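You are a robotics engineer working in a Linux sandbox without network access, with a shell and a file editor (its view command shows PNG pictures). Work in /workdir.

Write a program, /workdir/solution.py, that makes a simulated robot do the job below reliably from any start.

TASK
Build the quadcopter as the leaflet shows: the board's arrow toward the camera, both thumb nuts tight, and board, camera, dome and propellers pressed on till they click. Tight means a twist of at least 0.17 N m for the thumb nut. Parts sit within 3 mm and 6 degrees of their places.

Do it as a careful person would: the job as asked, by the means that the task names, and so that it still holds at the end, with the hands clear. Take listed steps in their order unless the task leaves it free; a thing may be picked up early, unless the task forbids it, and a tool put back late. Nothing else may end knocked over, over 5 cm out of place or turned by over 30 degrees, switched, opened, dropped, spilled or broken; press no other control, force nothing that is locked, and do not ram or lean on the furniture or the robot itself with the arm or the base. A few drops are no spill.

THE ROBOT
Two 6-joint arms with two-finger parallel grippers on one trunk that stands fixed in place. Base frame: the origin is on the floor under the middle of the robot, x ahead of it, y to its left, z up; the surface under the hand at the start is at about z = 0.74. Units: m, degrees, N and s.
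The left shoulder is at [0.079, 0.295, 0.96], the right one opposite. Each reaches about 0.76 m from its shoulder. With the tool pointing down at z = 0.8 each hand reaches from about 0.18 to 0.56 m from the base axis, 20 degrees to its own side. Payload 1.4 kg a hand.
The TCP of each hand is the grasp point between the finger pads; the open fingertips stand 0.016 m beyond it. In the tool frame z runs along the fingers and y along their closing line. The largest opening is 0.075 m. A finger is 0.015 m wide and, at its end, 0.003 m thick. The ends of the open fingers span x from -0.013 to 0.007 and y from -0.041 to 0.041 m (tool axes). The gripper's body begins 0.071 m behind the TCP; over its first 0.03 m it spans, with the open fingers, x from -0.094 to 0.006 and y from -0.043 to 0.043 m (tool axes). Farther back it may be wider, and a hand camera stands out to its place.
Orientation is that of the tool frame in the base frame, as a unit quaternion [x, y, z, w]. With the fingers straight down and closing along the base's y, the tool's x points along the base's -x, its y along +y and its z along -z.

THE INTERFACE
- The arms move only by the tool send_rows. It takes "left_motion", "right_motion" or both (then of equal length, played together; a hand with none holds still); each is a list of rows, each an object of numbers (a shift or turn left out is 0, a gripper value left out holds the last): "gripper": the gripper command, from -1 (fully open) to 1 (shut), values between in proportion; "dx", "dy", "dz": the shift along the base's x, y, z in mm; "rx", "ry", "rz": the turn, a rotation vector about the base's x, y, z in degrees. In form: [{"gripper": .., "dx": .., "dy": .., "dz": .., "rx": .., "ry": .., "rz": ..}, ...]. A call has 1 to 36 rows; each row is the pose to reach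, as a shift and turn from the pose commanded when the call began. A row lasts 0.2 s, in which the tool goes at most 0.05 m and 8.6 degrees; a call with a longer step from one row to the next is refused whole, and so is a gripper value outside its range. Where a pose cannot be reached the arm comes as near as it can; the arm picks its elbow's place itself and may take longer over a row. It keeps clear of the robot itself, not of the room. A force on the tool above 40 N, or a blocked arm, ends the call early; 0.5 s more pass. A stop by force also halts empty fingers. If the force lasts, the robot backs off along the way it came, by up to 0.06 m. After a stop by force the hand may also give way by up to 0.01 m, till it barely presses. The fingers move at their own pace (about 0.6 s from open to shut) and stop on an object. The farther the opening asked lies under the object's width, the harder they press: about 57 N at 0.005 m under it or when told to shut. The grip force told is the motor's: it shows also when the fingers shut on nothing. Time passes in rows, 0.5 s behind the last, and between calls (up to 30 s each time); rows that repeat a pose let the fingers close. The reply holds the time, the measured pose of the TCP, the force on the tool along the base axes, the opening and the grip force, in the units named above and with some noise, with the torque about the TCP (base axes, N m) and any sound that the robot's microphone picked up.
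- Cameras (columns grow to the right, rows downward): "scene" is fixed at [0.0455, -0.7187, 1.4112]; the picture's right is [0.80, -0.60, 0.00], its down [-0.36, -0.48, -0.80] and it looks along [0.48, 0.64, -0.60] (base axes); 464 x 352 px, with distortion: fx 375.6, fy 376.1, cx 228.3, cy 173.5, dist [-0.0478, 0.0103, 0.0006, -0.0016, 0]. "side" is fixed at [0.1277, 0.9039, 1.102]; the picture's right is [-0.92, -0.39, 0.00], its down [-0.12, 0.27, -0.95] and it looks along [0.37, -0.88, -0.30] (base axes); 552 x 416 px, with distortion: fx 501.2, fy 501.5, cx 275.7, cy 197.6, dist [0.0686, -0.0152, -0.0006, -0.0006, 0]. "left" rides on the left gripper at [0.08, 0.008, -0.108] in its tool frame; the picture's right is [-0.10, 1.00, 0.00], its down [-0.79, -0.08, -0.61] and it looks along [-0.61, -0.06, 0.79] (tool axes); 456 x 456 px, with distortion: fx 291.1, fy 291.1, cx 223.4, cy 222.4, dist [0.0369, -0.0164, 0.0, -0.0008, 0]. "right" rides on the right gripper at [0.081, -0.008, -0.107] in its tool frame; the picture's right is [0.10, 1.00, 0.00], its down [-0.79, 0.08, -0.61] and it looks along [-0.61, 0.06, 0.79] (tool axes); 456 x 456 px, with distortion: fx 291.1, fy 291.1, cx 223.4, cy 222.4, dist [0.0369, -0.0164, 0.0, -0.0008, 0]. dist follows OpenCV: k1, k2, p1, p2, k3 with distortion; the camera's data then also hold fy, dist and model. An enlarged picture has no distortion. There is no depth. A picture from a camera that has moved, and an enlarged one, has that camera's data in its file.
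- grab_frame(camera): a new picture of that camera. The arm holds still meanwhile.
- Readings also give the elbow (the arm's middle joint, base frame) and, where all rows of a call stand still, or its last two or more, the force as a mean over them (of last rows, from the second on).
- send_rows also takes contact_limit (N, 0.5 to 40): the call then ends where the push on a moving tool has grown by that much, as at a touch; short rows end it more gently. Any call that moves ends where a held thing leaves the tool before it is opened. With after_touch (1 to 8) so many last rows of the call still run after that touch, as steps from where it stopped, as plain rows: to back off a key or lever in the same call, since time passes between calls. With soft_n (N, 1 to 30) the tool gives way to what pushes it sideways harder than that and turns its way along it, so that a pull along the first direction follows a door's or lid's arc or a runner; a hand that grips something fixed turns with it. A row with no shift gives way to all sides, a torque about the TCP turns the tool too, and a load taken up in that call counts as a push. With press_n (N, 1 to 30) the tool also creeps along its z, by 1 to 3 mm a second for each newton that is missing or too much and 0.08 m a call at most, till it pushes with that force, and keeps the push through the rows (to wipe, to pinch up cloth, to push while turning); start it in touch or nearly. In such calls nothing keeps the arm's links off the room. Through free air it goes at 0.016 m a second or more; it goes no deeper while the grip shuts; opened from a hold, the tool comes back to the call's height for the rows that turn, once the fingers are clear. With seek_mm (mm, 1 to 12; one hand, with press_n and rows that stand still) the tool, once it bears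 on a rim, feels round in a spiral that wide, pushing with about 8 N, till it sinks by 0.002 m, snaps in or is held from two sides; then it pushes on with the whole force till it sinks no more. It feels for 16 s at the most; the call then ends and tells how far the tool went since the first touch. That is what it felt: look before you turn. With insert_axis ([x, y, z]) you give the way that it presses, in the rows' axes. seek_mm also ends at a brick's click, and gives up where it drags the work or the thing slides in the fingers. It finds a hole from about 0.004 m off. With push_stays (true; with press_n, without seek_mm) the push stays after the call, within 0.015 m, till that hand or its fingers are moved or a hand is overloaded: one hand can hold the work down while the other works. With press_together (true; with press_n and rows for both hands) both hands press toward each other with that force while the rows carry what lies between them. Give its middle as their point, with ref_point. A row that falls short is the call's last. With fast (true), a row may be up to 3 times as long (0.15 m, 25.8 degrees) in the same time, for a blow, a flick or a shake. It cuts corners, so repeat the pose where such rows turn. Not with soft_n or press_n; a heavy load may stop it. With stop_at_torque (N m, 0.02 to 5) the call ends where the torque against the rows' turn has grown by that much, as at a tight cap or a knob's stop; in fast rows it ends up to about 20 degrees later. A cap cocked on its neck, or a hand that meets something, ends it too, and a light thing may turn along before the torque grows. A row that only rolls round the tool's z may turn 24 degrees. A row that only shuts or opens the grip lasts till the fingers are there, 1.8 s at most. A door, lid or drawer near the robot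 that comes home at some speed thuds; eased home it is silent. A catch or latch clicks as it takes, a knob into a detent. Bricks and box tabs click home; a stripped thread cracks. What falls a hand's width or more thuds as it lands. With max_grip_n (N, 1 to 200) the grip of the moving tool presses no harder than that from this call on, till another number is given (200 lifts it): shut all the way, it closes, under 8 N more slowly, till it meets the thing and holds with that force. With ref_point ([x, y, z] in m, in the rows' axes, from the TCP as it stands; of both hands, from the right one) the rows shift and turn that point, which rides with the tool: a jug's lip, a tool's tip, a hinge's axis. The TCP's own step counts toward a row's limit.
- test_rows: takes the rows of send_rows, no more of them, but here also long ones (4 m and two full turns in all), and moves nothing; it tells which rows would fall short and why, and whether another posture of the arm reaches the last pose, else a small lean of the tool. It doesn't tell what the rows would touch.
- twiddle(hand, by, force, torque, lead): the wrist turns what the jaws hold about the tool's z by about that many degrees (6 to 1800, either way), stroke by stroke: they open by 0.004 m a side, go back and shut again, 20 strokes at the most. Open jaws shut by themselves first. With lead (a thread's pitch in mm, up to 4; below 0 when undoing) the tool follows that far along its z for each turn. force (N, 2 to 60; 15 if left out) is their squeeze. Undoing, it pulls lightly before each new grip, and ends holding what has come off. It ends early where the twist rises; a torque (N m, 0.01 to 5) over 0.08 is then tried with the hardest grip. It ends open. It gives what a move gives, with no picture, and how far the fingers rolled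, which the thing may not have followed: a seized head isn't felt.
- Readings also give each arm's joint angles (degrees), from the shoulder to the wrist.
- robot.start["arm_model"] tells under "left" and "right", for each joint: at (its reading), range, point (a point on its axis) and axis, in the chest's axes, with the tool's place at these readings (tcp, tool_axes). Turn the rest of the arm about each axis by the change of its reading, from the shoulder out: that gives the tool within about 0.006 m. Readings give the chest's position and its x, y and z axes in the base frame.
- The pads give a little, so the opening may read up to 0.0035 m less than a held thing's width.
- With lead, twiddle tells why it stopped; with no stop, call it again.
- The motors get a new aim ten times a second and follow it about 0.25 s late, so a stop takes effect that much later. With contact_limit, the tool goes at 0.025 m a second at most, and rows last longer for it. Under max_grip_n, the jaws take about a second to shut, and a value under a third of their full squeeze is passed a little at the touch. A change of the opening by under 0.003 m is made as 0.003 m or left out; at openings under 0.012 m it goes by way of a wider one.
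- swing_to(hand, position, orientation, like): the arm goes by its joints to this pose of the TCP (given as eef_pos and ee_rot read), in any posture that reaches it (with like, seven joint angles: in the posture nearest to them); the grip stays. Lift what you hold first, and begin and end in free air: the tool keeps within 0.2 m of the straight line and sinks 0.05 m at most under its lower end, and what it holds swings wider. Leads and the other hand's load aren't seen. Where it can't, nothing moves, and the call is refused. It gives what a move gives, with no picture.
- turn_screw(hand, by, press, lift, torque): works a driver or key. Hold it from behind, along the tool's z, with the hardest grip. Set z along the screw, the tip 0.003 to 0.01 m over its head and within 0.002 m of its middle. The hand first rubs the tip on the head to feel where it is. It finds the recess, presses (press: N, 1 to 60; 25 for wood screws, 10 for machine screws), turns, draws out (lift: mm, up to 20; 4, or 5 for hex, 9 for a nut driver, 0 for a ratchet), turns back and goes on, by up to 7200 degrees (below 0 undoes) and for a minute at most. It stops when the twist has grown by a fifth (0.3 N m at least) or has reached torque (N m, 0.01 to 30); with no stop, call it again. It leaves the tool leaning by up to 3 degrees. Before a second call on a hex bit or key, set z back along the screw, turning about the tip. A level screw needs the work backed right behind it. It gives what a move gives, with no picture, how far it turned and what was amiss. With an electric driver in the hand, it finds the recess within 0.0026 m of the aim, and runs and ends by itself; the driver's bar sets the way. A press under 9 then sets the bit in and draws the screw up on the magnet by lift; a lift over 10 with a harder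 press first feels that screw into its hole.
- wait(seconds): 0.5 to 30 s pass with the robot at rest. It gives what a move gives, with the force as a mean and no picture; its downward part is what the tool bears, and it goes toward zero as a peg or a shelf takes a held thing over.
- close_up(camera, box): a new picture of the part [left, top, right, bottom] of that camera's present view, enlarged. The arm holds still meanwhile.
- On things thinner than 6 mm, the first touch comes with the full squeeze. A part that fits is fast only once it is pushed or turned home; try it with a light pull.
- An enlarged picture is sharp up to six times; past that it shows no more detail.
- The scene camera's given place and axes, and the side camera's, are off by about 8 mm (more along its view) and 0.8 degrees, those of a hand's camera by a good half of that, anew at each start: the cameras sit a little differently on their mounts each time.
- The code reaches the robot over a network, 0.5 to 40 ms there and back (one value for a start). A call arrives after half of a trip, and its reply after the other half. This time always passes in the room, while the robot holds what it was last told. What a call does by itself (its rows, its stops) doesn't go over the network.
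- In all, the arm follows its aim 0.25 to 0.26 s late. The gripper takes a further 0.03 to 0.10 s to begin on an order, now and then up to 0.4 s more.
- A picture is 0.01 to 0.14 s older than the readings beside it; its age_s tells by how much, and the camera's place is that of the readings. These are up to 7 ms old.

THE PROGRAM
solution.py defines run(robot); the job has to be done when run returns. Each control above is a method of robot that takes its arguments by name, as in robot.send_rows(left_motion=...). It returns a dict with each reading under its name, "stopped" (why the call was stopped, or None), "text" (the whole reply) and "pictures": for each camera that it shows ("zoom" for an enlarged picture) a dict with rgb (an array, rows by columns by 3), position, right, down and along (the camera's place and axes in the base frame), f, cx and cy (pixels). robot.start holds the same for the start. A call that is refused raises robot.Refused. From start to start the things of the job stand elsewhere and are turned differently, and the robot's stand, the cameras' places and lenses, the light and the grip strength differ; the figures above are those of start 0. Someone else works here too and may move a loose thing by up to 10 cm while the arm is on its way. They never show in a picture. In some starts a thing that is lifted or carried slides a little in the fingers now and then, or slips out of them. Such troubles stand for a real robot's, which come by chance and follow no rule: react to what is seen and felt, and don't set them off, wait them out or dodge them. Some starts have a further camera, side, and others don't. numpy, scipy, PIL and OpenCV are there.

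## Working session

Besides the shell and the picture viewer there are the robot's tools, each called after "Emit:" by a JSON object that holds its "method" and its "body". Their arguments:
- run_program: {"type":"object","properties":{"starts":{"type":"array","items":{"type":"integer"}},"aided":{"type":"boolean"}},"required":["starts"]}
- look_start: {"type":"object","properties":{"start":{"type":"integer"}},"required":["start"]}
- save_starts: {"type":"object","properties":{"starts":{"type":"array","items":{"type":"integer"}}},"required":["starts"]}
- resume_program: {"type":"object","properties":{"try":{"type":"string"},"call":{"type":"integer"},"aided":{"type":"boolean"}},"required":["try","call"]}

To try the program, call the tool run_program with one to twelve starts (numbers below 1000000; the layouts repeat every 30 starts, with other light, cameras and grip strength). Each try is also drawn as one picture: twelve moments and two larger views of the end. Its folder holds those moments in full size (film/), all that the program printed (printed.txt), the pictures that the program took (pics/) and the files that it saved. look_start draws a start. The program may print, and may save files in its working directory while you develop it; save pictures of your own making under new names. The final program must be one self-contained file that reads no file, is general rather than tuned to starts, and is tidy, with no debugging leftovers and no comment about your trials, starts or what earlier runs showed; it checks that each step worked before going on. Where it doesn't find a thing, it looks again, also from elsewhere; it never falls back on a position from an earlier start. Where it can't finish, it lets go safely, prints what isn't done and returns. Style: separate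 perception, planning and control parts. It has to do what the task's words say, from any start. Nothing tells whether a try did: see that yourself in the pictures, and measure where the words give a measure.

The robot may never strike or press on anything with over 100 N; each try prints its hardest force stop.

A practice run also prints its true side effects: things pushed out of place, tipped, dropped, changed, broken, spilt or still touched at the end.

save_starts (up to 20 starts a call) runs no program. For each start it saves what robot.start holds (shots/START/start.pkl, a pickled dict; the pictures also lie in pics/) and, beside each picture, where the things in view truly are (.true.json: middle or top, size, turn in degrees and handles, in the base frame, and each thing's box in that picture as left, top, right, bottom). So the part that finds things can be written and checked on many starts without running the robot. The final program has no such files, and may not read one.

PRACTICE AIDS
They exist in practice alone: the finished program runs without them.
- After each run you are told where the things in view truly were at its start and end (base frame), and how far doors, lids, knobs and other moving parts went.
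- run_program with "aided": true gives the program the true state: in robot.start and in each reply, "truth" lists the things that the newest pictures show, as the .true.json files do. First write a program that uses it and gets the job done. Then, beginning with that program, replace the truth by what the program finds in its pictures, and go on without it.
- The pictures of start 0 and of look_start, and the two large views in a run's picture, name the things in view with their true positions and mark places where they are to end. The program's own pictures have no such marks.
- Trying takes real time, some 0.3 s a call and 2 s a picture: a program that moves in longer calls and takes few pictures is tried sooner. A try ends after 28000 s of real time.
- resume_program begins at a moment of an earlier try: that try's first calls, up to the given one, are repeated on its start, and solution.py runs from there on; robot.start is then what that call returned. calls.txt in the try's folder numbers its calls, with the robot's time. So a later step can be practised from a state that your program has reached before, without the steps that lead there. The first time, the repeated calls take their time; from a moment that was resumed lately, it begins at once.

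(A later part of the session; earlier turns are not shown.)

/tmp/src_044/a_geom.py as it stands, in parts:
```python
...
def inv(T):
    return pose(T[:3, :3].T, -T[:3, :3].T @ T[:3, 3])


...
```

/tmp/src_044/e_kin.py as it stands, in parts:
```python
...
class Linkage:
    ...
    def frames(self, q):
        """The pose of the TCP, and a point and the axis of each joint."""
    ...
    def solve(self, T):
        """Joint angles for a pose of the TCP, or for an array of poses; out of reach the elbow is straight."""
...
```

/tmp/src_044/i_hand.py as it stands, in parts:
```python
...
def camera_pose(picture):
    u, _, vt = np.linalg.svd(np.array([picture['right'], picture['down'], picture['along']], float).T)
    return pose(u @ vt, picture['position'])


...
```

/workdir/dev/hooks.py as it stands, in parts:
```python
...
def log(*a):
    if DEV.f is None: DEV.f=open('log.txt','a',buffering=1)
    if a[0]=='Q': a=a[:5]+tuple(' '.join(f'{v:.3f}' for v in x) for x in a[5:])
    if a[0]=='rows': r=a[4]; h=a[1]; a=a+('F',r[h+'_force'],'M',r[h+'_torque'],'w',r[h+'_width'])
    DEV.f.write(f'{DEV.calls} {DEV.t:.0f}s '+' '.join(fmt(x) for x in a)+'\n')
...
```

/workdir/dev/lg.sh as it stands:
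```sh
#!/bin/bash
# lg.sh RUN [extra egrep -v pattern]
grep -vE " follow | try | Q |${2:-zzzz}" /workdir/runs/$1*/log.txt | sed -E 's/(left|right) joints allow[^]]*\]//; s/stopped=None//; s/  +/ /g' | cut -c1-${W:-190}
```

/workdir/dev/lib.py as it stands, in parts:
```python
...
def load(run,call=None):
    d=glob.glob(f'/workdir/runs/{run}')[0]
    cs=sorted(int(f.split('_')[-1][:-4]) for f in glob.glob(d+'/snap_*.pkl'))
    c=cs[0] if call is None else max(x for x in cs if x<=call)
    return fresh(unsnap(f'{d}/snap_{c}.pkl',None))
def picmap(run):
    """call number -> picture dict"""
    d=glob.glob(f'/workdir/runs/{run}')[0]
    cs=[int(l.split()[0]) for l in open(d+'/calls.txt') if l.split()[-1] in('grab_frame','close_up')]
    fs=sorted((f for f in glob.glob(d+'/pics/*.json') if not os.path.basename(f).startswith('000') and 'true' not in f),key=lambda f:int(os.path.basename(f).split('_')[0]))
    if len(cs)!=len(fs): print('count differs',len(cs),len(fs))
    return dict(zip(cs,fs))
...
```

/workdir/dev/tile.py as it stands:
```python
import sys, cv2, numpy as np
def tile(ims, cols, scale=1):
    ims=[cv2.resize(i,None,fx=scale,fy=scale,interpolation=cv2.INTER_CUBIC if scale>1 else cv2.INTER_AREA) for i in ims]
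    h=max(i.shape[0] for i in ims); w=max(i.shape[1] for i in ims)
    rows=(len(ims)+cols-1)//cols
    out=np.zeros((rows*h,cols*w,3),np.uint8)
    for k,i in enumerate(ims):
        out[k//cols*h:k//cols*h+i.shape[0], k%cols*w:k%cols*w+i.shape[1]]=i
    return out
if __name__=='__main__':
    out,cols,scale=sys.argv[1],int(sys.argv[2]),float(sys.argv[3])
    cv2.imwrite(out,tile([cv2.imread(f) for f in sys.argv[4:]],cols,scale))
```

```bash
cd /workdir && W=150 dev/lg.sh 044_start157 "zzzz" | awk '$1>=815 && $1<=960' | grep -E "MOVE|SEEN|SETBACK|moved|LOST|misfit" | head -60
```

```text
815 880s misfit yellow guard 0.86 782.80 [ 0.18 -0.11 0.33 -0.17 -0.19 -0.01]
815 880s MOVE yellow guard right 5.45 tilt 0.00 [ 53.86 -41.07] [32.08 8.57] 133.88 seat
819 888s moved? 0.78 [ 5.53 -9.98 5.54 -0.74 -0.98 0.84]
819 888s LOST yellow guard
820 888s SETBACK the yellow guard is not where it was
823 890s MOVE yellow guard right 6.08 tilt 0.00 [ 53.81 -41.05] [32.08 8.57] 133.88 seat
844 909s SEEN yellow guard [ 0.37 -2.86 5.81 -0.8 -0.35 0.11]
849 913s SEEN yellow guard [ 0.17 -2.86 0.94 -0.39 -0.27 -0.09]
854 917s SEEN yellow guard [ 0.32 -2.85 0.44 -0.27 -0.26 -0.2 ]
859 920s SEEN yellow guard [ 0.24 -2.76 0.38 -0.51 -0.3 -0.24]
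864 924s SEEN yellow guard [ 0.36 -2.8 0.26 -0.52 -0.26 -0.24]
869 927s SEEN yellow guard [ 0.2 -2.79 0.17 -0.49 -0.13 0.01]
874 931s SEEN yellow guard [ 0.58 -2.69 -0.13 -0.23 0.05 -0.16]
879 934s SEEN yellow guard [ 0.1 -2.86 0.91 -0.48 -0.14 -0.19]
884 938s SEEN yellow guard [ 0.24 -2.8 0.63 -0.41 -0.07 -0.32]
889 942s SEEN yellow guard [ 0.11 -2.81 0.33 -0.58 -0.13 -0.15]
894 945s SEEN yellow guard [ 0.25 -2.86 0.28 -0.79 -0.28 -0.09]
899 949s SEEN yellow guard [ 0.01 -2.88 0.11 -0.55 -0.22 -0.38]
904 952s SEEN yellow guard [ 0.31 -2.91 0.06 -0.26 -0.12 -0.26]
909 956s SEEN yellow guard [ 0.39 -2.9 1.72 -0.77 -0.26 0.01]
910 957s SETBACK the yellow guard does not go in
911 958s MOVE yellow guard right 0.64 tilt 0.18 [31.49 8.05] [ 37. -22.] 0.00 aside
920 968s MOVE yellow guard right 2.82 tilt 0.00 [ 37.04 -21.98] [31.42 7.78] 137.45 seat
942 988s SEEN yellow guard [ 0.04 -2.55 0.57 -0.36 -0.29 -0.25]
947 991s SEEN yellow guard [ 0.26 -2.54 0.43 -0.4 -0.13 0.05]
952 994s SEEN yellow guard [ 0.11 -2.49 0.72 -0.51 -0.08 -0.07]
955 996s moved? 0.60 [ 1.06 0.33 -0.4 0.06 0.41 -1.18]
956 996s moved? 0.55 [-1.8 1.88 0.35 -0.09 0.26 0.8 ]
956 996s misfit yellow guard 0.83 740.00 [-0.21 -0.58 0.93 -0.1 -0.01 0.62]
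956 996s MOVE yellow guard left 4.53 tilt 24.00 [60.71 22.85] [51. 22.] 120.00 aside
```

```bash
cd /workdir && W=230 dev/lg.sh 044_start150 "zzzz" | awk '$1>=745 && $1<=765' | grep -v " held "| head -30; grep " Q " runs/044_start150/log.txt | awk '$1>=748 && $1<=760' | cut -c1-200;  python3 dev/tile.py v/a.png 3 0.8 runs/044_start157/o0{812,815,839,849,909,956}*; grep -E " follow " runs/044_start157/log.txt | awk '$1>=832 && $1<=852' | grep -E "hub|arm" | cut -c1-150
```

```text
745 853s rows left 3 {} F [-2.7, 0.0, -0.1] M [-0.03, -0.04, -0.06] w 0.04
747 858s rows left 17 {} F [2.2, -3.0, 0.0] M [0.06, -0.01, -0.02] w 0.04
751 860s rows left 2 {} F [-0.4, 0.3, 1.7] M [0.05, -0.01, -0.02] w 0.04
754 861s rows left 2 {} left hand out of reach, approached as far as the arm can=row 2 (row 2: the arm would meet the robot's body; short by 0.005 m and 0.0 degrees) F [0.3, 0.6, 0.3] M [-0.01, 0.01, -0.03] w 0.04
755 861s HOVER yellow guard [-1.08 -0.58 28.62 -0.2 0.09 -0.13] [0. 0.]
756 862s rows left 3 {} left hand out of reach, approached as far as the arm can=row 1 (row 1: the arm would meet the robot's body; short by 0.008 m and 1.0 degrees) F [0.4, -0.1, 0.7] M [0.0, 0.0, 0.0] w 0.04
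756 862s TAP 18.00 [ 0.25 -0.79 28.27 -0.1 0.03 -0.25]
757 862s SEEN yellow guard [-1.03 -0.67 28.56 -0.24 0.14 -0.18]
758 864s rows left 1 {} F [-0.3, 1.2, -2.4] M [-0.07, -0.02, 0.01] w 0.04
759 864s rows left 1 {} F [0.2, 2.2, 0.9] M [0.04, 0.03, -0.01] w 0.04
760 864s HOVER yellow guard [-0.66 0.49 30.54 -0. 0.05 0.45] [-0.15 -0.71]
761 866s rows left 3 {} left hand out of reach, approached as far as the arm can=row 2 (row 2: the arm would meet the robot's body; short by 0.005 m and 0.0 degrees) F [-0.1, -0.9, 0.7] M [-0.02, 0.01, 0.02] w 0.04
761 866s TAP 20.11 [-0.15 -0.41 25.74 -0.16 0.14 0.34]
762 866s SEEN yellow guard [-1.36 -0.6 26.25 -0.2 0.16 0.41]
763 867s rows left 1 {} F [1.4, -6.2, -1.0] M [0.07, -0.07, 0.0] w 0.04
764 868s rows left 1 {} F [2.2, -2.7, 0.9] M [0.06, 0.01, -0.02] w 0.04
765 868s HOVER yellow guard [-0.59 0.22 31.36 -0.32 0.16 0.07] [-0.35 -1.22]
751 860s Q left True True True -68.998 39.226 88.698 49.351 -6.061 93.151 -69.118 39.316 88.509 49.570 -6.130 93.267 -0.584 1.000 1.000 -1.000 -1.000 -1.000 0.053 0.075 -0.023 -0.038 0.007 0.159 0.077
754 861s Q left True False True -69.014 40.827 89.925 46.617 -6.033 93.017 -69.055 40.377 89.568 47.588 -6.041 93.208 -0.562 1.000 1.000 -1.000 0.234 -1.000 0.071 0.061 0.005 -0.071 0.018 0.141 0.070 
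756 862s Q left False False True -69.007 41.541 90.115 45.816 -6.051 93.001 -69.055 40.367 89.560 47.606 -6.041 93.208 -0.824 1.000 1.000 -1.000 0.015 -1.000 0.071 0.061 0.005 -0.071 0.018 0.141 0.070
758 864s Q left False False True -68.944 39.262 88.406 49.752 -6.024 93.015 -68.971 39.560 88.977 49.118 -6.066 92.946 -0.401 -1.000 -1.000 1.000 0.210 -1.000 0.071 0.061 0.005 -0.071 0.018 0.141 0.07
759 864s Q left False False True -69.012 40.154 88.857 48.421 -6.025 92.946 -69.125 40.372 89.125 47.825 -6.123 92.565 -0.279 1.000 -0.801 -1.000 0.274 -0.001 0.071 0.061 0.005 -0.071 0.018 0.141 0.07
834 904s follow right grey hub 0.00 15.44 0.77 289.40 4.15 [ 0.27 -1.08  0.58 -0.11  0.57 -0.89]
836 904s follow right red arm 0.37 6.97 0.86 163.20 4.65 [-1.18 -1.03  0.66 -0.11  0.14 -0.95]
838 905s follow right grey hub 0.00 5.27 0.71 332.40 2.77 [0.37 0.8  0.47 0.4  0.26 0.14]
839 905s follow right red arm 0.33 4.78 0.85 180.40 3.90 [-0.25 -0.56  0.71 -0.12  0.09 -0.77]
841 907s follow right red arm 0.36 4.98 0.74 197.00 1.37 [-0.1   0.26 -0.1  -0.15  0.06 -0.38]
844 909s follow right red arm 0.40 11.65 0.74 297.00 1.05 [-0.1   0.33 -0.46 -0.13 -0.05 -0.21]
847 911s follow right red arm 0.39 5.19 0.79 273.00 4.55 [ 0.18  1.06  0.23 -0.12  0.05  0.1 ]
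849 913s follow right red arm 0.40 11.68 0.81 366.00 0.25 [-0.13  0.12 -0.08 -0.21  0.06  0.06]
852 915s follow right red arm 0.40 5.34 0.73 306.60 6.96 [-0.46  1.4   0.12 -0.16 -0.02  0.23][ WARN:0@0.006] global loadsave.cpp:275 findDecoder imread_('runs/044_start157/o0812*'): can't open/read file: check file path/integrity
Traceback (most recent call last):
  File "/workdir/dev/tile.py", line 12, in <module>
    cv2.imwrite(out,tile([cv2.imread(f) for f in sys.argv[4:]],cols,scale))
                    ~~~~^^^^^^^^^^^^^^^^^^^^^^^^^^^^^^^^^^^^^^^^^^^^^^^^^^
  File "/workdir/dev/tile.py", line 3, in tile
    ims=[cv2.resize(i,None,fx=scale,fy=scale,interpolation=cv2.INTER_CUBIC if scale>1 else cv2.INTER_AREA) for i in ims]
         ~~~~~~~~~~^^^^^^^^^^^^^^^^^^^^^^^^^^^^^^^^^^^^^^^^^^^^^^^^^^^^^^^^^^^^^^^^^^^^^^^^^^^^^^^^^^^^^^^
cv2.error: OpenCV(4.12.0) /io/opencv/modules/imgproc/src/resize.cpp:4208: error: (-215:Assertion failed) !ssize.empty() in function 'resize'
```

View /workdir/v/a.png

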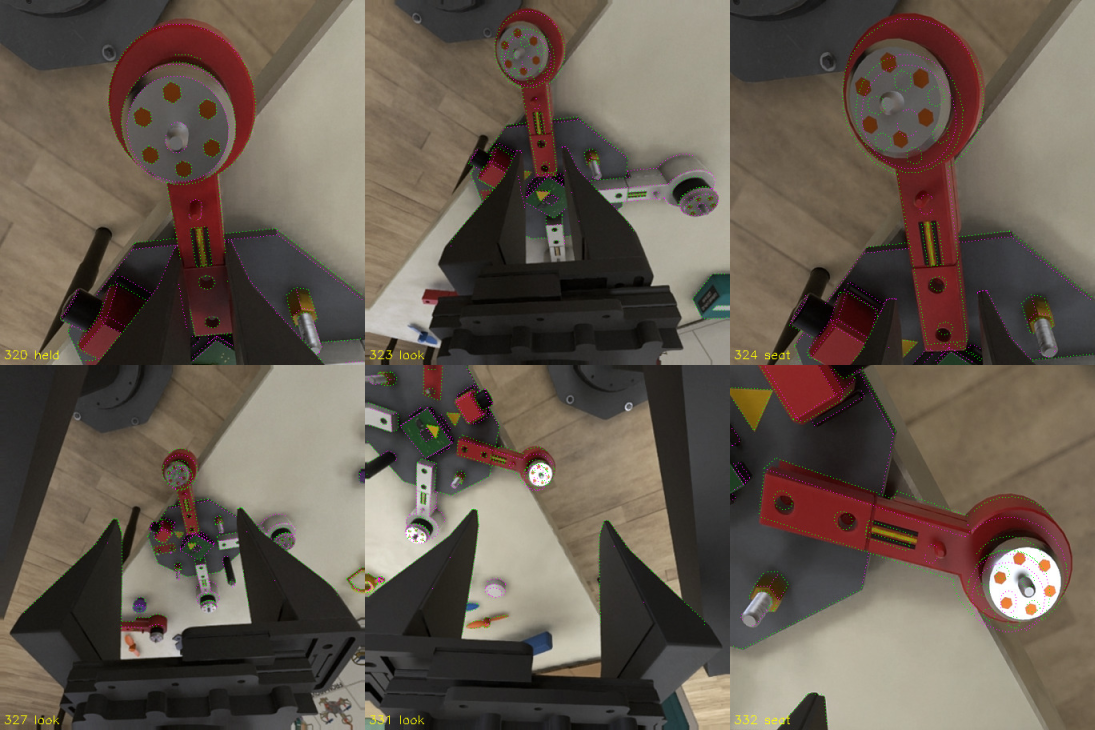

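```bash
cd /workdir && python3 dev/tile.py v/a.png 3 0.8 $(ls runs/044_start157/o0{839,849,852,909,952,956}*); for f in runs/0[34]*/log.txt; do grep -A1 "robot's body\|other arm\|would meet" $f | grep " Q " | awk -v f=$f '{print f,$1,$4,$8,$9,$10,$11,$12,$13}' | awk 'NR%6==1' | head -4; done; cat runs/0[34]*/log.txt | grep -o "row [0-9]*: [^;]*;" | sed 's/row [0-9]*: //' | sort | uniq -c; sed -n '/^class Linkage/,/^class Gauge/p' src/e_kin.py; grep -n -A8 "def margin" src/e_kin.py | tail -12
```

```text
runs/044_start150/log.txt 754 left -69.014 40.827 89.925 46.617 -6.033 93.017
runs/044_start150/log.txt 775 left -69.105 41.241 89.243 46.973 -5.958 92.925
runs/044_start150/log.txt 797 left -69.098 41.024 89.219 47.108 -5.845 93.212
runs/044_start150/log.txt 818 left -69.367 41.517 89.616 46.174 -5.759 92.999
      1 joint 4 at its end (1 is at the shoulder);
      3 the arm can't take that pose from this posture;
      6 the arm would meet the other arm;
     20 the arm would meet the robot's body;
class Linkage:
    """One arm as yaw, shoulder, elbow, wrist pitch, wrist lean and roll, all in degrees."""

    def __init__(self, model, chest):
        points, tcp = np.array(model['point']) + chest, np.array(model['tcp']) + chest
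        axes, at = np.array(model['tool_axes']), model['at']
        self.foot = np.r_[points[0, :2], points[1, 2]]
        self.inset = length(points[1, :2] - points[0, :2])
        self.upper, self.fore = length(points[3] - points[1]), length(points[4] - points[3])
        self.crook = at[1] + at[3] - math.degrees(math.acos((points[4, 2] - points[3, 2]) / self.fore))
        self.neck = length(np.cross(points[5] - points[4], model['axis'][5]))
        wrist = points[5] + np.dot(points[4] - points[5], model['axis'][5]) * np.array(model['axis'][5])
        self.wrist = axes @ (wrist - tcp) * (1, 0, 1)

    def frames(self, q):
        """The pose of the TCP, and a point and the axis of each joint."""
        R = rz(q[0])
        p = self.foot + R[:, 0] * self.inset
        joints = [(self.foot, R[:, 2])]
        for angle, link in ((q[1], self.upper), (q[1] + q[2] - self.crook, self.fore), (q[1] + q[2] + q[3], self.neck)):
            joints.append((p, R[:, 1]))
            p = p + (R @ ry(angle))[:, 2] * link
        R = R @ ry(q[1] + q[2] + q[3])
        joints.append((p, R[:, 0]))
        R = R @ rx(q[4])
        joints.append((p, R[:, 2]))
        R = R @ rz(q[5])
        return pose(R, p - R @ self.wrist), np.array(joints)

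    def solve(self, T):
        """Joint angles for a pose of the TCP, or for an array of poses; out of reach the elbow is straight."""
        R = T[..., :3, :3]
        wrist = T[..., :3, 3] + R @ self.wrist - self.foot
        yaw = np.arctan2(wrist[..., 1], wrist[..., 0])
        c, s = np.cos(yaw)[..., None], np.sin(yaw)[..., None]
        ahead, across = c * R[..., 0, :] + s * R[..., 1, :], c * R[..., 1, :] - s * R[..., 0, :]
        pitch = np.arctan2(ahead[..., 2], R[..., 2, 2]) % (2 * math.pi)
        out = np.hypot(wrist[..., 0], wrist[..., 1]) - self.inset - self.neck * np.sin(pitch)
        up = wrist[..., 2] - self.neck * np.cos(pitch)
        cosine = np.clip((out ** 2 + up ** 2 - self.upper ** 2 - self.fore ** 2) / (2 * self.upper * self.fore), -1, 1)
        bend = np.arccos(cosine)
        shoulder = np.arctan2(out, up) - np.arctan2(self.fore * np.sin(bend), self.upper + self.fore * cosine)
        elbow = bend + self.crook * DEG
        lean, roll = -np.arcsin(np.clip(across[..., 2], -1, 1)), np.arctan2(across[..., 0], across[..., 1])
        return np.degrees(np.stack([yaw, shoulder, elbow, pitch - shoulder - elbow, lean, roll], axis=-1))

    def loads(self, q):
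        """Gravity's torque on each joint (N m)."""
        T, joints = self.frames(q)
        masses = [(joints[2, 0], 1.0, 1), (joints[3, 0], 0.8, 2), (joints[4, 0], 0.4, 3),
                  (apply(T, (-0.03, 0, -0.1)), 0.9, 5)]
        torques = np.zeros(6)
        for centre, mass, last in masses:
            levers, axes = centre - joints[:last + 1, 0], joints[:last + 1, 1]
            torques[:last + 1] += 9.81 * mass * (levers[:, 0] * axes[:, 1] - levers[:, 1] * axes[:, 0])
        return torques


class Gauge:
119:    def margin(self, T):
120-        """Degrees left to the nearest joint limit at each pose, with a nearly straight elbow counted as one."""
121-        true = self._solve(T)
122-        q = true - self._zeros()
123-        return np.min([np.minimum(true[..., 2], q[..., 2]) - self.linkage.crook - 20, 168 - q[..., 2], q[..., 1] + 35,
124-                       86 - np.abs(q[..., 3]), 75 - np.abs(q[..., 4]), 115 - np.abs(q[..., 5])], axis=0)
```

View /workdir/v/a.png

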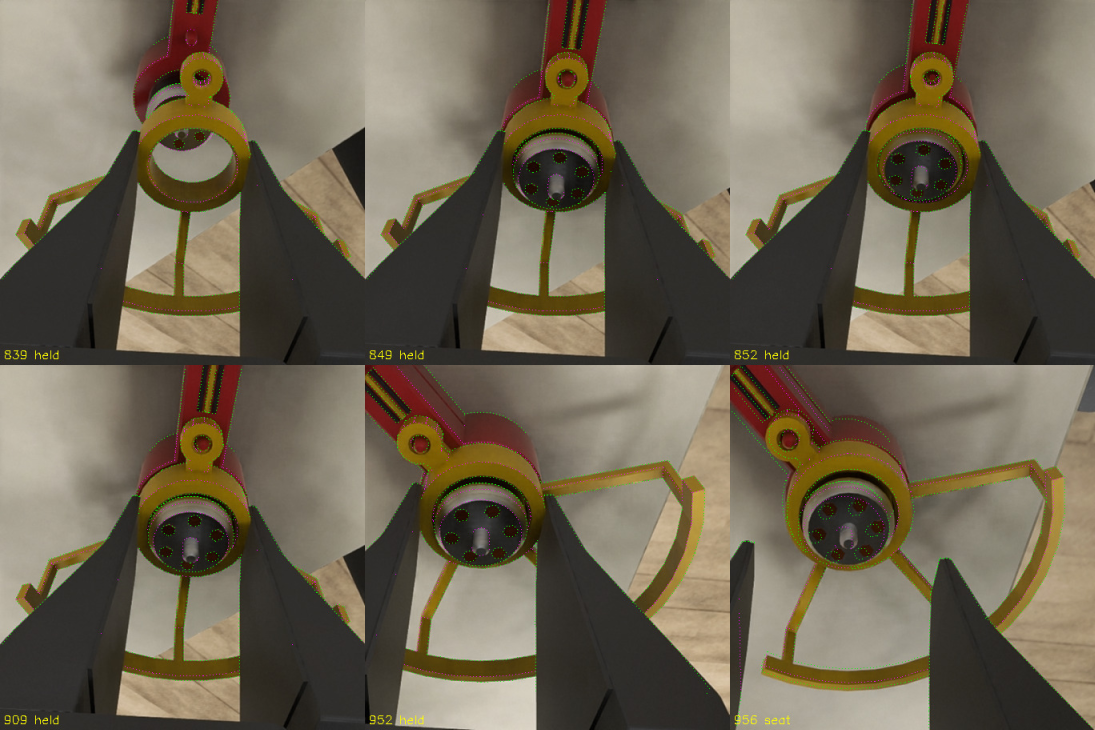

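```bash
cd /workdir && export OMP_NUM_THREADS=1 OPENBLAS_NUM_THREADS=1 && grep -B1 -A1 "meet the other arm" runs/0[34]*/log.txt | cut -c1-260 | head -24; cat > /tmp/elb.py <<'E'
exec(open('/workdir/dev/lib.py').read())
b=load('044_start150',150)
out=[]
for f in glob.glob('/workdir/runs/04*/log.txt')+glob.glob('/workdir/runs/031*/log.txt'):
    prev=''
    for l in open(f):
        w=l.split()
        if len(w)>18 and w[2]=='Q':
            q=np.array(w[7:13],float)
            if q[0]*(1 if w[3]=='left' else -1)<-50:
                h=b.hands[0 if w[3]=='left' else 1]
                T,j=h.linkage.frames(q)
                s=np.array([1,h.side,1])
                out.append(np.r_["body" in prev,q*[h.side,1,1,1,1,1],j[2,0]*s*1000,j[3,0]*s*1000,T[:3,3]*s*1000])
        prev=l
out=np.array(out); print(len(out))
o=out[np.argsort(out[:,1])]
seen=set()
for r in o:
    k=(r[0],round(r[1]/2),round(r[2]/6))
    if k not in seen and r[1]<-60: seen.add(k); print(r.round(0).astype(int))
E
python3 /tmp/elb.py
```

```text
runs/031_start33/log.txt-170 201s SEEN red camera [ 0.08  0.58  1.46  0.11 -0.14 -0.04]
runs/031_start33/log.txt:171 204s rows left 11 {} stopped=None  left hand out of reach, approached as far as the arm can=row 11 (row 11: the arm would meet the other arm; short by 0.021 m and 2.0 degrees) left joints allow a turn about the tool's z of=[50.0, -
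runs/031_start33/log.txt-172 204s follow left white dome 0.21 7.60 0.57 16.40 8.42 [ 0.74 -2.95  0.5  -0.11 -0.01 -0.23]
--
runs/031_start35/log.txt-202 357s SEEN red camera [-0.1  -0.07  1.13  0.17 -0.21 -0.07]
runs/031_start35/log.txt:203 361s rows right 12 {} stopped=None  right hand out of reach, approached as far as the arm can=row 12 (row 12: the arm would meet the other arm; short by 0.012 m and 1.0 degrees) right joints allow a turn about the tool's z of=[100.
runs/031_start35/log.txt-204 361s follow right grey hub 0.48 5.03 0.78 239.40 6.33 [ 0.55  2.7   0.06  0.04 -0.17 -0.18]
--
runs/031_start38/log.txt-271 399s SEEN red camera [ 0.07 -0.01  1.26  0.11  0.13  0.22]
runs/031_start38/log.txt:272 402s rows right 12 {} stopped=None  right hand out of reach, approached as far as the arm can=row 12 (row 12: the arm would meet the other arm; short by 0.006 m and 1.0 degrees) right joints allow a turn about the tool's z of=[90.0
runs/031_start38/log.txt-273 402s follow right blue prop 0.76 4.83 0.86 65.40 0.70 [ 0.18  0.52 -0.45  0.01  0.13 -0.19]
--
runs/031_start40/log.txt-117 143s SEEN red camera [-0.07  0.94  1.31 -0.01 -0.19 -0.06]
runs/031_start40/log.txt:118 146s rows right 11 {} stopped=None  right hand out of reach, approached as far as the arm can=row 11 (row 11: the arm would meet the other arm; short by 0.021 m and 3.0 degrees) right joints allow a turn about the tool's z of=[100.
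runs/031_start40/log.txt-119 146s follow right black plate 1.00 4.86 0.80 270.60 0.86 [-0.04 -0.02 -0.94  0.07  0.11  0.02]
--
runs/031_start41/log.txt-141 164s SEEN red camera [-0.13 -0.04  2.28 -0.02 -0.01  0.24]
runs/031_start41/log.txt:142 167s rows left 11 {} stopped=None  left hand out of reach, approached as far as the arm can=row 11 (row 11: the arm would meet the other arm; short by 0.026 m and 3.0 degrees) left joints allow a turn about the tool's z of=[60.0, -
runs/031_start41/log.txt-143 167s follow left grey hub 0.45 5.27 0.77 219.60 0.76 [-0.09  0.48  0.37 -0.24  0.16  0.08]
--
runs/031_start42/log.txt-214 302s SEEN red camera [-0.14  0.21  1.48 -0.05 -0.23 -0.14]
runs/031_start42/log.txt:215 306s rows right 12 {} stopped=None  right hand out of reach, approached as far as the arm can=row 12 (row 12: the arm would meet the other arm; short by 0.014 m and 1.0 degrees) right joints allow a turn about the tool's z of=[100.
runs/031_start42/log.txt-216 306s follow right black plate 1.00 4.58 0.78 245.20 0.78 [ 0.74  0.59 -0.01  0.16 -0.02  0.14]
808
[   1  -69   41   89   47   -6   93  128  119 1159  207  -92 1046  269  -83  811]
[   0  -69   40   88   49   -6   93  127  121 1161  208  -93 1055  270  -83  820]
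[   0  -69   39   88   50   -6   93  126  127 1166  209  -89 1066  270  -80  832]
[   0  -69   37   87   53   -6   94  124  133 1171  209  -87 1083  271  -80  849]
[   0  -69   39   89   49   -6   93  127  126 1165  209  -89 1061  272  -80  827]
[   1  -69   43   91   44   -6   93  131  115 1154  210  -91 1031  272  -81  796]
[   0  -65   55   71   50    1   10  160   85 1110  258 -126 1011  248  -95  769]
[   0  -65   49   65   63    1   10  153  101 1132  258 -124 1087  248  -94  845]
[   0  -65   49   63   65    1   10  153  102 1133  259 -124 1096  248  -93  853]
[   0  -64   58   55   65    1   12  168   81 1100  278 -142 1059  268 -110  817]
[   0  -64   34   75   57    2    3  135  149 1179  247  -76 1155  250  -90  911]
[   0  -64   56   46   75    1   12  167   86 1107  279 -140 1113  269 -109  871]
[   0  -63   54   74   50    0  -11  167   92 1115  272 -112 1009  263  -77  768]
[   0  -63   48   66   65    0  -11  159  108 1137  273 -112 1094  264  -76  853]
[   0  -62   45   71   62    0  -16  157  118 1147  273  -99 1093  267  -63  852]
[   0  -61   49   83   47    1   74  167  110 1135  276  -85 1018  309  -61  777]
[   0  -60   42   75   61    1   74  157  129 1156  279  -84 1099  312  -60  859]
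```

```bash
cd /workdir && W=150 dev/lg.sh 044_start151 "zzzz" | awk '$1>=843 && $1<=880' | grep -v " held " | head -50;  W=170 dev/lg.sh 044_start154 "zzzz" | awk '$1>=60 && $1<=80' | head -30; python3 dev/tile.py v/a.png 4 0.6 $(ls runs/044_start151/o0{849,851,854,856,862}* runs/044_start154/o007[0-2]*)
```

```text
843 943s rows right 2 {} F [6.1, 4.0, -3.2] M [-0.01, -0.01, 0.0] w 0.05
845 943s misfit yellow guard 0.82 774.60 [-0.18 0.06 0.99 -0.02 -0.18 -0.31]
845 943s SNAP 845
845 943s MOVE yellow guard left 5.77 tilt 16.00 [57.62 33.22] [31.1 8.16] 135.20 seat
846 944s rows right 1 {} F [-7.7, -4.8, 0.3] M [0.01, -0.01, 0.1] w 0.05
847 948s rows right 13 {} F [0.4, -1.8, 0.5] M [-0.01, 0.05, 0.04] w 0.07
848 950s rows left 10 {} F [9.9, 0.9, 0.2] M [0.01, 0.06, -0.03] w 0.05
849 950s moved? 0.51 [ 1.8 18.33 -2.91 -0.19 -0.66 -2.51]
849 950s LOST yellow guard
849 950s moved? 0.51 [-12.41 9.53 -0.4 0.05 0. 2.01]
849 950s moved? 0.74 [21.07 18.34 -2.95 0.12 -0.39 8.03]
849 950s SETBACK the yellow guard is not where it was
850 953s rows left 7 {} F [6.6, 0.0, 0.2] M [-0.01, 0.11, -0.04] w 0.07
852 953s confirm yellow guard 0.78 801.20 (0.96 1.00) 1.19
852 953s SNAP 852
852 953s MOVE yellow guard left 6.89 tilt 16.00 [57.59 33.34] [31.1 8.16] 135.20 seat
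853 955s rows left 5 {} F [-6.3, -0.2, -0.7] M [0.01, 0.05, 0.06] w 0.05
854 955s moved? 0.51 [-1.24 15.84 -3.88 0.69 -1.03 0.29]
854 955s LOST yellow guard
854 955s SETBACK the yellow guard is not where it was
855 957s rows left 5 {} F [8.8, 0.0, 0.7] M [-0.05, 0.09, -0.08] w 0.07
857 957s confirm yellow guard 0.06 775.60 (0.22 1.00) 3.12
858 959s rows left 2 {} F [-8.0, -0.6, -2.9] M [0.02, -0.05, -0.01] w 0.07
860 959s confirm yellow guard 0.79 763.00 (0.96 1.00) 1.04
860 959s SNAP 860
860 959s MOVE yellow guard left 7.07 tilt 16.00 [57.55 33.29] [31.1 8.16] 135.20 seat
861 962s rows left 7 {} F [-2.4, -0.3, -0.1] M [0.06, 0.06, 0.06] w 0.05
862 962s moved? 0.60 [ 0.2 13.4 -4.54 0.64 -1.49 0.35]
862 962s LOST yellow guard
862 962s moved? 0.79 [-16.07 17.37 -0.81 0.08 0.01 0.79]
862 962s SETBACK the yellow guard is not where it was
863 964s rows left 7 {} F [5.3, 0.9, -0.3] M [0.01, 0.06, -0.05] w 0.07
865 964s confirm yellow guard 0.05 770.80 (0.23 1.00) 2.11
866 966s rows left 2 {} F [-7.6, -0.6, -1.4] M [0.0, -0.11, 0.03] w 0.07
868 966s confirm yellow guard 0.79 776.20 (0.98 1.00) 1.16
868 966s SNAP 868
868 966s MOVE teal battery right 6.17 tilt 24.00 [58.46 -7.63] [ 51. -22.] 90.00 aside
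869 969s rows left 8 {} F [4.2, 0.8, 1.7] M [0.0, 0.03, 0.06] w 0.07
870 973s rows right 15 {} F [11.2, 6.4, 0.3] M [-0.08, 0.08, 0.0] w 0.05
871 973s moved? 0.86 [-21.71 -14.62 0.19 -0.02 -0.01 -7.45]
871 973s moved? 0.77 [ 15.3 -13.91 0.12 -0.02 0. -3.71]
872 973s SETBACK the teal battery does not lie as planned
872 973s MOVE yellow guard left 7.26 tilt 0.00 [57.59 33.23] [31.27 8.31] 134.87 seat
873 977s rows right 15 {} F [3.8, -0.8, 0.4] M [-0.08, 0.0, -0.09] w 0.07
874 981s rows left 18 {} F [-4.9, -0.1, 1.1] M [-0.02, 0.05, 0.06] w 0.05
876 981s SETBACK the yellow guard does not lie as planned
876 981s MOVE yellow guard left 7.71 tilt 10.00 [57.67 33.21] [31.26 8.31] 134.87 seat
877 983s rows left 3 {} F [2.1, 0.4, -2.0] M [-0.04, 0.01, -0.05] w 0.05
880 985s rows left 2 {} F [-0.2, 0.6, 1.3] M [0.0, 0.04, 0.01] w 0.05
61 53s rows right 5 {} F [-12.8, -0.9, -2.7] M [0.01, -0.03, 0.01] w 0.07
62 53s SNAP 62
62 53s MOVE purple nut left 1.62 tilt 0.00 [30.52 8.72] [41. 32.] 0.00 aside
63 56s rows right 10 {} F [4.4, -2.9, 2.5] M [-0.01, 0.07, 0.03] w 0.07
64 59s rows left 11 {} F [-4.9, 5.4, 0.5] M [0.01, 0.03, -0.02] w 0.04
65 59s moved? 0.59 [-0.15 -0.19 0.05 -0.02 0.01 1.38]
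67 60s rows left 2 {} F [4.0, -3.4, -1.9] M [0.09, -0.01, -0.02] w 0.04
69 62s rows left 2 {} F [0.4, 0.1, 0.5] M [0.01, 0.02, 0.01] w 0.04
69 62s take error [ 3. -0.53 -0.13 0.02 0.18 -0.02]
70 62s rows left 1 {} F [-1.0, 1.8, 0.1] M [0.01, 0.04, 0.02] w 0.04
70 62s take error [ 1.59 -0.84 0.27 0.13 0.38 0.07]
71 63s rows left 1 {} F [-1.6, 0.1, 0.5] M [-0.01, -0.02, 0.01] w 0.02
71 63s gripped purple nut 23.60 24.60
72 64s rows left 3 {} F [-0.9, -0.2, -2.1] M [-0.06, -0.02, 0.0] w 0.02
72 64s SETBACK the purple nut is not held as it should be
73 66s rows left 4 {} F [3.0, -1.3, -0.5] M [-0.05, -0.05, -0.07] w 0.07
74 66s moved? 0.63 [ 0.28 0.58 -0.01 0.02 0.03 -1.49]
75 66s confirm purple nut 0.79 134.20 (0.96 1.00) 1.80
75 66s SNAP 75
75 66s MOVE purple nut left 2.15 tilt 0.00 [29.77 11.03] [31. 32.] 0.00 aside
76 68s rows left 6 {} F [0.7, -0.4, 2.0] M [-0.01, 0.08, 0.03] w 0.04
79 70s rows left 2 {} F [0.4, 0.2, 1.0] M [0.07, 0.06, -0.01] w 0.04ls: cannot access 'runs/044_start151/o0851*': No such file or directory
ls: cannot access 'runs/044_start151/o0856*': No such file or directory
ls: cannot access 'runs/044_start154/o007[0-2]*': No such file or directory
```

View /workdir/v/a.png

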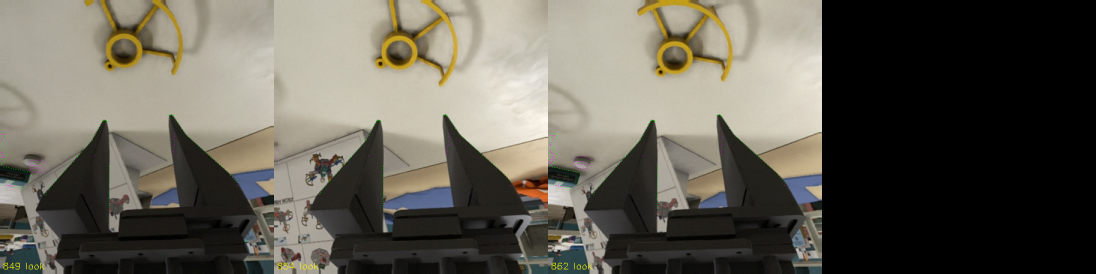

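```bash
cd /workdir && export OMP_NUM_THREADS=1 OPENBLAS_NUM_THREADS=1 && grep " Q " runs/044_start151/log.txt | awk '$1>=848 && $1<=880' | cut -c1-125; cat > /tmp/ch.py <<'E'
exec(open('/workdir/dev/lib.py').read())
run=sys.argv[1]
b=load(run,int(sys.argv[2])); pm=picmap(run)
print(b.hands[0].linkage.crook)
for c in sorted(pm):
    if int(sys.argv[2])<=c<=int(sys.argv[3]):
        p=json.load(open(pm[c])); 
        nm=os.path.basename(pm[c])
        h=min(b.hands,key=lambda h: 0) 
        T=camera_pose(p)
        for h in b.hands:
            if h.name in nm or (('zoom' in nm) and h.name==last): 
                print(c,nm,p.get('age_s'),h.linkage.solve(T@inv(h.told_mount))); last=h.name
E
python3 /tmp/ch.py 044_start151 845 880; sed -n '/^class Gauge/,$p' src/e_kin.py
```

```text
848 950s Q left True True False 3.050 67.718 30.559 72.918 10.593 39.643 2.775 67.335 31.347 73.140 10.159 39.245 -1.000 1.00
850 953s Q left True True False 3.731 32.824 78.281 52.530 -0.428 -1.343 3.936 33.097 78.747 52.628 -0.293 -0.998 1.000 -1.00
853 955s Q left True True False 3.057 64.961 36.078 67.965 7.003 24.797 3.150 66.067 34.018 70.256 6.904 24.711 -1.000 1.000 
855 957s Q left True True False 3.871 32.706 78.413 52.454 -0.384 -1.354 3.642 32.686 78.965 52.009 -0.470 -1.270 1.000 -1.00
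858 959s Q left True True False 4.248 36.454 72.400 54.700 -0.381 -1.321 4.348 36.329 72.840 54.607 -0.372 -1.272 1.000 1.000
861 962s Q left True True False 3.121 66.930 32.130 72.214 10.531 39.660 3.147 68.061 30.216 74.562 10.453 39.579 -1.000 1.00
863 964s Q left True True False 3.803 32.662 78.578 52.411 -0.494 -1.329 3.849 32.556 78.999 52.442 -0.534 -1.055 1.000 -1.00
866 966s Q left True True False 4.143 36.915 71.698 54.969 -0.442 -1.297 4.293 36.818 71.384 55.576 -0.403 -1.437 1.000 1.000
869 969s Q left True True False 24.277 5.631 101.437 76.709 -0.418 8.982 24.358 5.746 100.913 76.659 -0.510 8.813 1.000 -1.00
870 973s Q right True True False 23.284 58.900 48.150 45.505 3.834 12.654 23.315 59.511 47.125 45.731 3.872 12.904 1.000 1.00
873 977s Q right True True False -29.563 1.606 104.769 69.941 -0.152 -13.798 -29.291 1.889 103.730 70.676 0.018 -13.761 -1.00
874 981s Q left True True False -1.846 67.727 31.631 84.230 0.040 110.782 -2.023 67.663 30.744 85.695 -0.022 110.819 -1.000 1
877 983s Q left True True False -5.141 61.514 45.986 72.854 -9.385 107.862 -5.161 60.944 47.302 72.448 -9.294 107.689 -1.000 
880 985s Q left True True False -5.143 63.693 53.023 63.689 -9.361 107.890 -5.021 63.737 52.265 63.993 -9.389 107.982 0.745 1
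13.768780123600905
class Gauge:
    """Maps between an arm's readings and its true pose, given an estimate of its errors.

    The errors are: its foot's pose, the zeros of five joints, the sag of four, the tool's pose, and the passing play.
    """

    FOOT, ZEROS, SAG, TOOL, PLAY = slice(0, 6), slice(6, 11), slice(11, 15), slice(15, 21), slice(21, 27)
    USUAL = np.r_[np.zeros(11), np.array([0.03, 0.05, 0.37, 1.05]) * DEG, np.zeros(12)]
    DOUBT = np.r_[np.array([12, 12, 7]) * MM, np.array([1, 1, 1, 1, 1, 3, 3, 3, 0.05, 0.07, 0.15, 0.3]) * DEG,
                  np.full(3, 1.5 * MM), np.full(3, 0.5 * DEG), np.full(3, 0.5 * MM), np.full(3, 0.1 * DEG)]

    def __init__(self, linkage):
        self.linkage, self.error = linkage, self.USUAL.copy()

    def _ends(self):
        foot = pose(None, self.linkage.foot)
        return foot @ twist(self.error[self.FOOT]) @ inv(foot), twist(self.error[self.TOOL] + self.error[self.PLAY])

    def _sag(self, loads):
        return np.r_[0, self.error[self.SAG] * loads[1:5], 0] / DEG

    def _zeros(self):
        return np.r_[0, self.error[self.ZEROS]] / DEG

    def truly(self, q):
        """The true pose at the read joint angles, and its twist (tool frame) for each error."""
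        loads, (foot, tool) = self.linkage.loads(q), self._ends()
        T, joints = self.linkage.frames(q + self._zeros() + self._sag(loads))
        turns = np.c_[np.cross(joints[:, 1], T[:3, 3] - joints[:, 0]) @ T[:3, :3], joints[:, 1] @ T[:3, :3]].T
        slopes = np.hstack([adjoint(inv(T) @ pose(None, self.linkage.foot)), turns[:, 1:], turns[:, 1:5] * loads[1:5],
                            np.eye(6), np.eye(6)])
        return foot @ T @ tool, slopes

    def _solve(self, T):
        foot, tool = self._ends()
        return self.linkage.solve(inv(foot) @ T @ inv(tool))

    def joints(self, T):
        """The joint angles to be read when the tool truly is at T."""
        q = self._solve(T) - self._zeros()
        return q - self._sag(self.linkage.loads(q))

    def margin(self, T):
        """Degrees left to the nearest joint limit at each pose, with a nearly straight elbow counted as one."""
        true = self._solve(T)
        q = true - self._zeros()
        return np.min([np.minimum(true[..., 2], q[..., 2]) - self.linkage.crook - 20, 168 - q[..., 2], q[..., 1] + 35,
                       86 - np.abs(q[..., 3]), 75 - np.abs(q[..., 4]), 115 - np.abs(q[..., 5])], axis=0)Traceback (most recent call last):
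  File "/tmp/ch.py", line 12, in <module>
    if h.name in nm or (('zoom' in nm) and h.name==last):
                                                   ^^^^
NameError: name 'last' is not defined. Did you mean: 'list'?
```

```bash
cd /workdir && export OMP_NUM_THREADS=1 OPENBLAS_NUM_THREADS=1 && sed -i "s/^print(b.hands\[0\].linkage.crook)/last='left'/" /tmp/ch.py && python3 /tmp/ch.py 044_start151 846 882; python3 /tmp/ch.py 044_start157 816 826;  grep " Q " runs/044_start157/log.txt | awk '$1>=816 && $1<=826' | cut -c1-125; grep -E " follow " runs/044_start151/log.txt | awk '$1==849 || $1==862 || $1==875 || $1==876' | cut -c1-120
```

```text
849 904_left.json 0.016 [ 2.79 66.91 31.43 72.28 10.24 39.19]
851 906_left.json 0.015 [ 3.91 33.   79.73 52.61 -0.33 -1.  ]
852 907_zoom.json 0.019 [ 3.93 33.   79.34 52.6  -0.32 -0.99]
854 909_left.json 0.046 [ 3.11 65.73 33.67 69.61  6.83 24.56]
856 911_left.json 0.041 [ 3.79 32.52 80.67 51.89 -0.53 -1.39]
857 912_zoom.json 0.035 [ 3.78 32.51 80.3  51.9  -0.52 -1.38]
859 914_left.json 0.014 [ 4.34 36.28 72.74 54.75 -0.5  -1.39]
860 915_zoom.json 0.038 [ 4.34 36.28 72.74 54.75 -0.5  -1.39]
862 917_left.json 0.033 [ 3.09 67.48 30.58 73.5  10.42 39.34]
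864 919_left.json 0.022 [ 3.83 32.49 80.26 52.46 -0.49 -1.04]
865 920_zoom.json 0.026 [ 3.8  32.46 79.88 52.44 -0.51 -1.07]
867 922_left.json 0.038 [ 4.24 36.73 71.32 55.65 -0.45 -1.53]
868 923_zoom.json 0.032 [ 4.23 36.72 71.33 55.65 -0.45 -1.54]
871 926_right.json 0.033 [23.53 59.53 47.6  45.31  3.85 12.93]
872 927_zoom.json 0.044 [23.52 59.53 47.6  45.32  3.85 12.92]
875 930_left.json 0.033 [ -2.11  66.67  31.87  84.6    0.08 110.55]
876 931_zoom.json 0.027 [ -2.09  66.63  32.44  84.56   0.08 110.58]
878 933_left.json 0.013 [ -5.28  60.54  48.4   72.17  -9.25 107.53]
879 934_zoom.json 0.034 [ -5.25  60.56  46.98  72.24  -9.26 107.55]
881 936_zoom.json 0.037 [ -5.18  63.33  52.93  63.8   -9.24 107.74]
819 875_right.json 0.034 [-10.82  60.75  45.63  69.56   0.21 -48.24]
820 876_zoom.json 0.016 [-10.86  60.67  44.93  69.59   0.28 -48.18]
822 878_right.json 0.038 [-12.5   39.45  63.22  62.18   0.19   0.78]
823 879_zoom.json 0.027 [-12.49  39.5   63.18  62.21   0.19   0.78]
825 881_right.json 0.046 [ -9.9   53.68  56.58  64.29   0.4  -77.36]
826 882_zoom.json 0.019 [ -9.9   53.69  56.58  64.28   0.4  -77.36]
816 882s Q left False True False -27.781 49.425 64.951 49.547 -1.972 -11.088 -27.759 49.026 65.308 49.449 -2.075 -11.089 0.11
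817 885s Q left True True False 24.520 5.129 101.364 73.970 -0.238 8.350 24.239 4.853 101.327 74.339 -0.269 8.026 1.000 -1.00
818 888s Q right True True False -10.973 61.053 43.295 70.483 0.458 -48.476 -10.892 60.628 44.823 69.190 0.396 -48.035 1.000 
821 890s Q right True True False -12.742 39.297 63.154 62.265 0.363 0.819 -12.468 39.414 63.073 62.228 0.292 0.824 -1.000 -1.
824 894s Q right True True False -9.811 53.472 57.544 63.824 0.454 -77.427 -9.849 53.429 56.991 64.081 0.459 -77.346 1.000 1.
849 950s follow left yellow guard 1.00 3.93 0.08 401.80 3.20 [-1.57 -0.2  -0.24 -0.1   0.04 -0.17]
849 950s follow left white dome 1.00 2.50 0.45 13.20 0.56 [ 0.14 -0.39  0.91 -0.07 -0.02 -0.25]
849 950s follow left teal battery 0.94 2.56 0.09 37.40 1.03 [ 0.53 -0.19 -1.55  0.01 -0.16  0.02]
862 962s follow left yellow guard 1.00 4.59 0.09 398.20 6.32 [ 0.22  2.7  -0.46  0.11 -0.    0.22]
862 962s follow left white dome 1.00 2.71 0.39 12.00 2.14 [-0.4   0.98 -1.94  0.18  0.03 -1.08]
862 962s follow left teal battery 0.85 11.02 0.80 35.00 3.27 [-4.11  1.51 -2.72  0.03 -0.43  0.81]
875 981s follow left yellow guard 1.00 4.35 0.84 340.80 7.05 [-2.18 -1.39 -0.6   0.24  0.2  -0.15]
875 981s follow left orange prop 0.76 3.89 0.88 43.20 2.07 [ 0.7  -1.   -0.27 -0.07  0.11 -0.31]
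875 981s follow left blue prop 1.00 2.34 0.89 50.00 0.77 [-0.41 -0.26  0.   -0.04 -0.08  0.01]
876 981s follow left yellow guard 1.00 7.32 0.79 829.40 12.81 [-0.76 -1.56  0.71  0.1   0.26 -0.17]
```

```bash
cd /workdir && export OMP_NUM_THREADS=1 OPENBLAS_NUM_THREADS=1 && cat > /tmp/ch2.py <<'E'
exec(open('/workdir/dev/lib.py').read())
tot=np.zeros((2,8)); seqs=[]
for d in sorted(glob.glob('/workdir/runs/044_*')):
    run=os.path.basename(d); b=load(run,150); pm=picmap(run)
    calls={int(l.split()[0]):l.split() for l in open(d+'/calls.txt')}
    last=None; seq=[]; prev=-9; n=0
    for c in sorted(pm):
        p=json.load(open(pm[c])); nm=os.path.basename(pm[c])
        T=camera_pose(p)
        if 'zoom' not in nm: last=0 if 'left' in nm else 1
        else:
            pos=T[:3,3]; last=None
        seqs_=None
        if c!=prev+1:
            if len(seq)>1: seqs.append((run,prev,np.array(seq)))
            seq=[]
        prev=c
        qs=[h.linkage.solve(T@inv(h.told_mount)) for h in b.hands]
        seq.append(np.r_[qs[0][2],qs[1][2],float(calls[c][1].rstrip('s')) if calls[c][1][0].isdigit() else 0])
big=[(r,c,s) for r,c,s in seqs if np.abs(np.diff(s[:,:2],axis=0)).min(axis=1).max()>0.25]
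print(len(seqs),len(big))
from collections import Counter
print(Counter(r for r,c,s in big))
for r,c,s in big:
    if len(s)>=3: print(r,c,s[:,0]-s[-1,0],s[:,2]-s[0,2])
E
python3 /tmp/ch2.py | head -60; sed -n 850,853p runs/044_start151/calls.txt
```

```text
1420 0
Counter()
850 952.9 s send_rows
851 953.2 s grab_frame
852 953.4 s close_up
853 955.1 s send_rows
```

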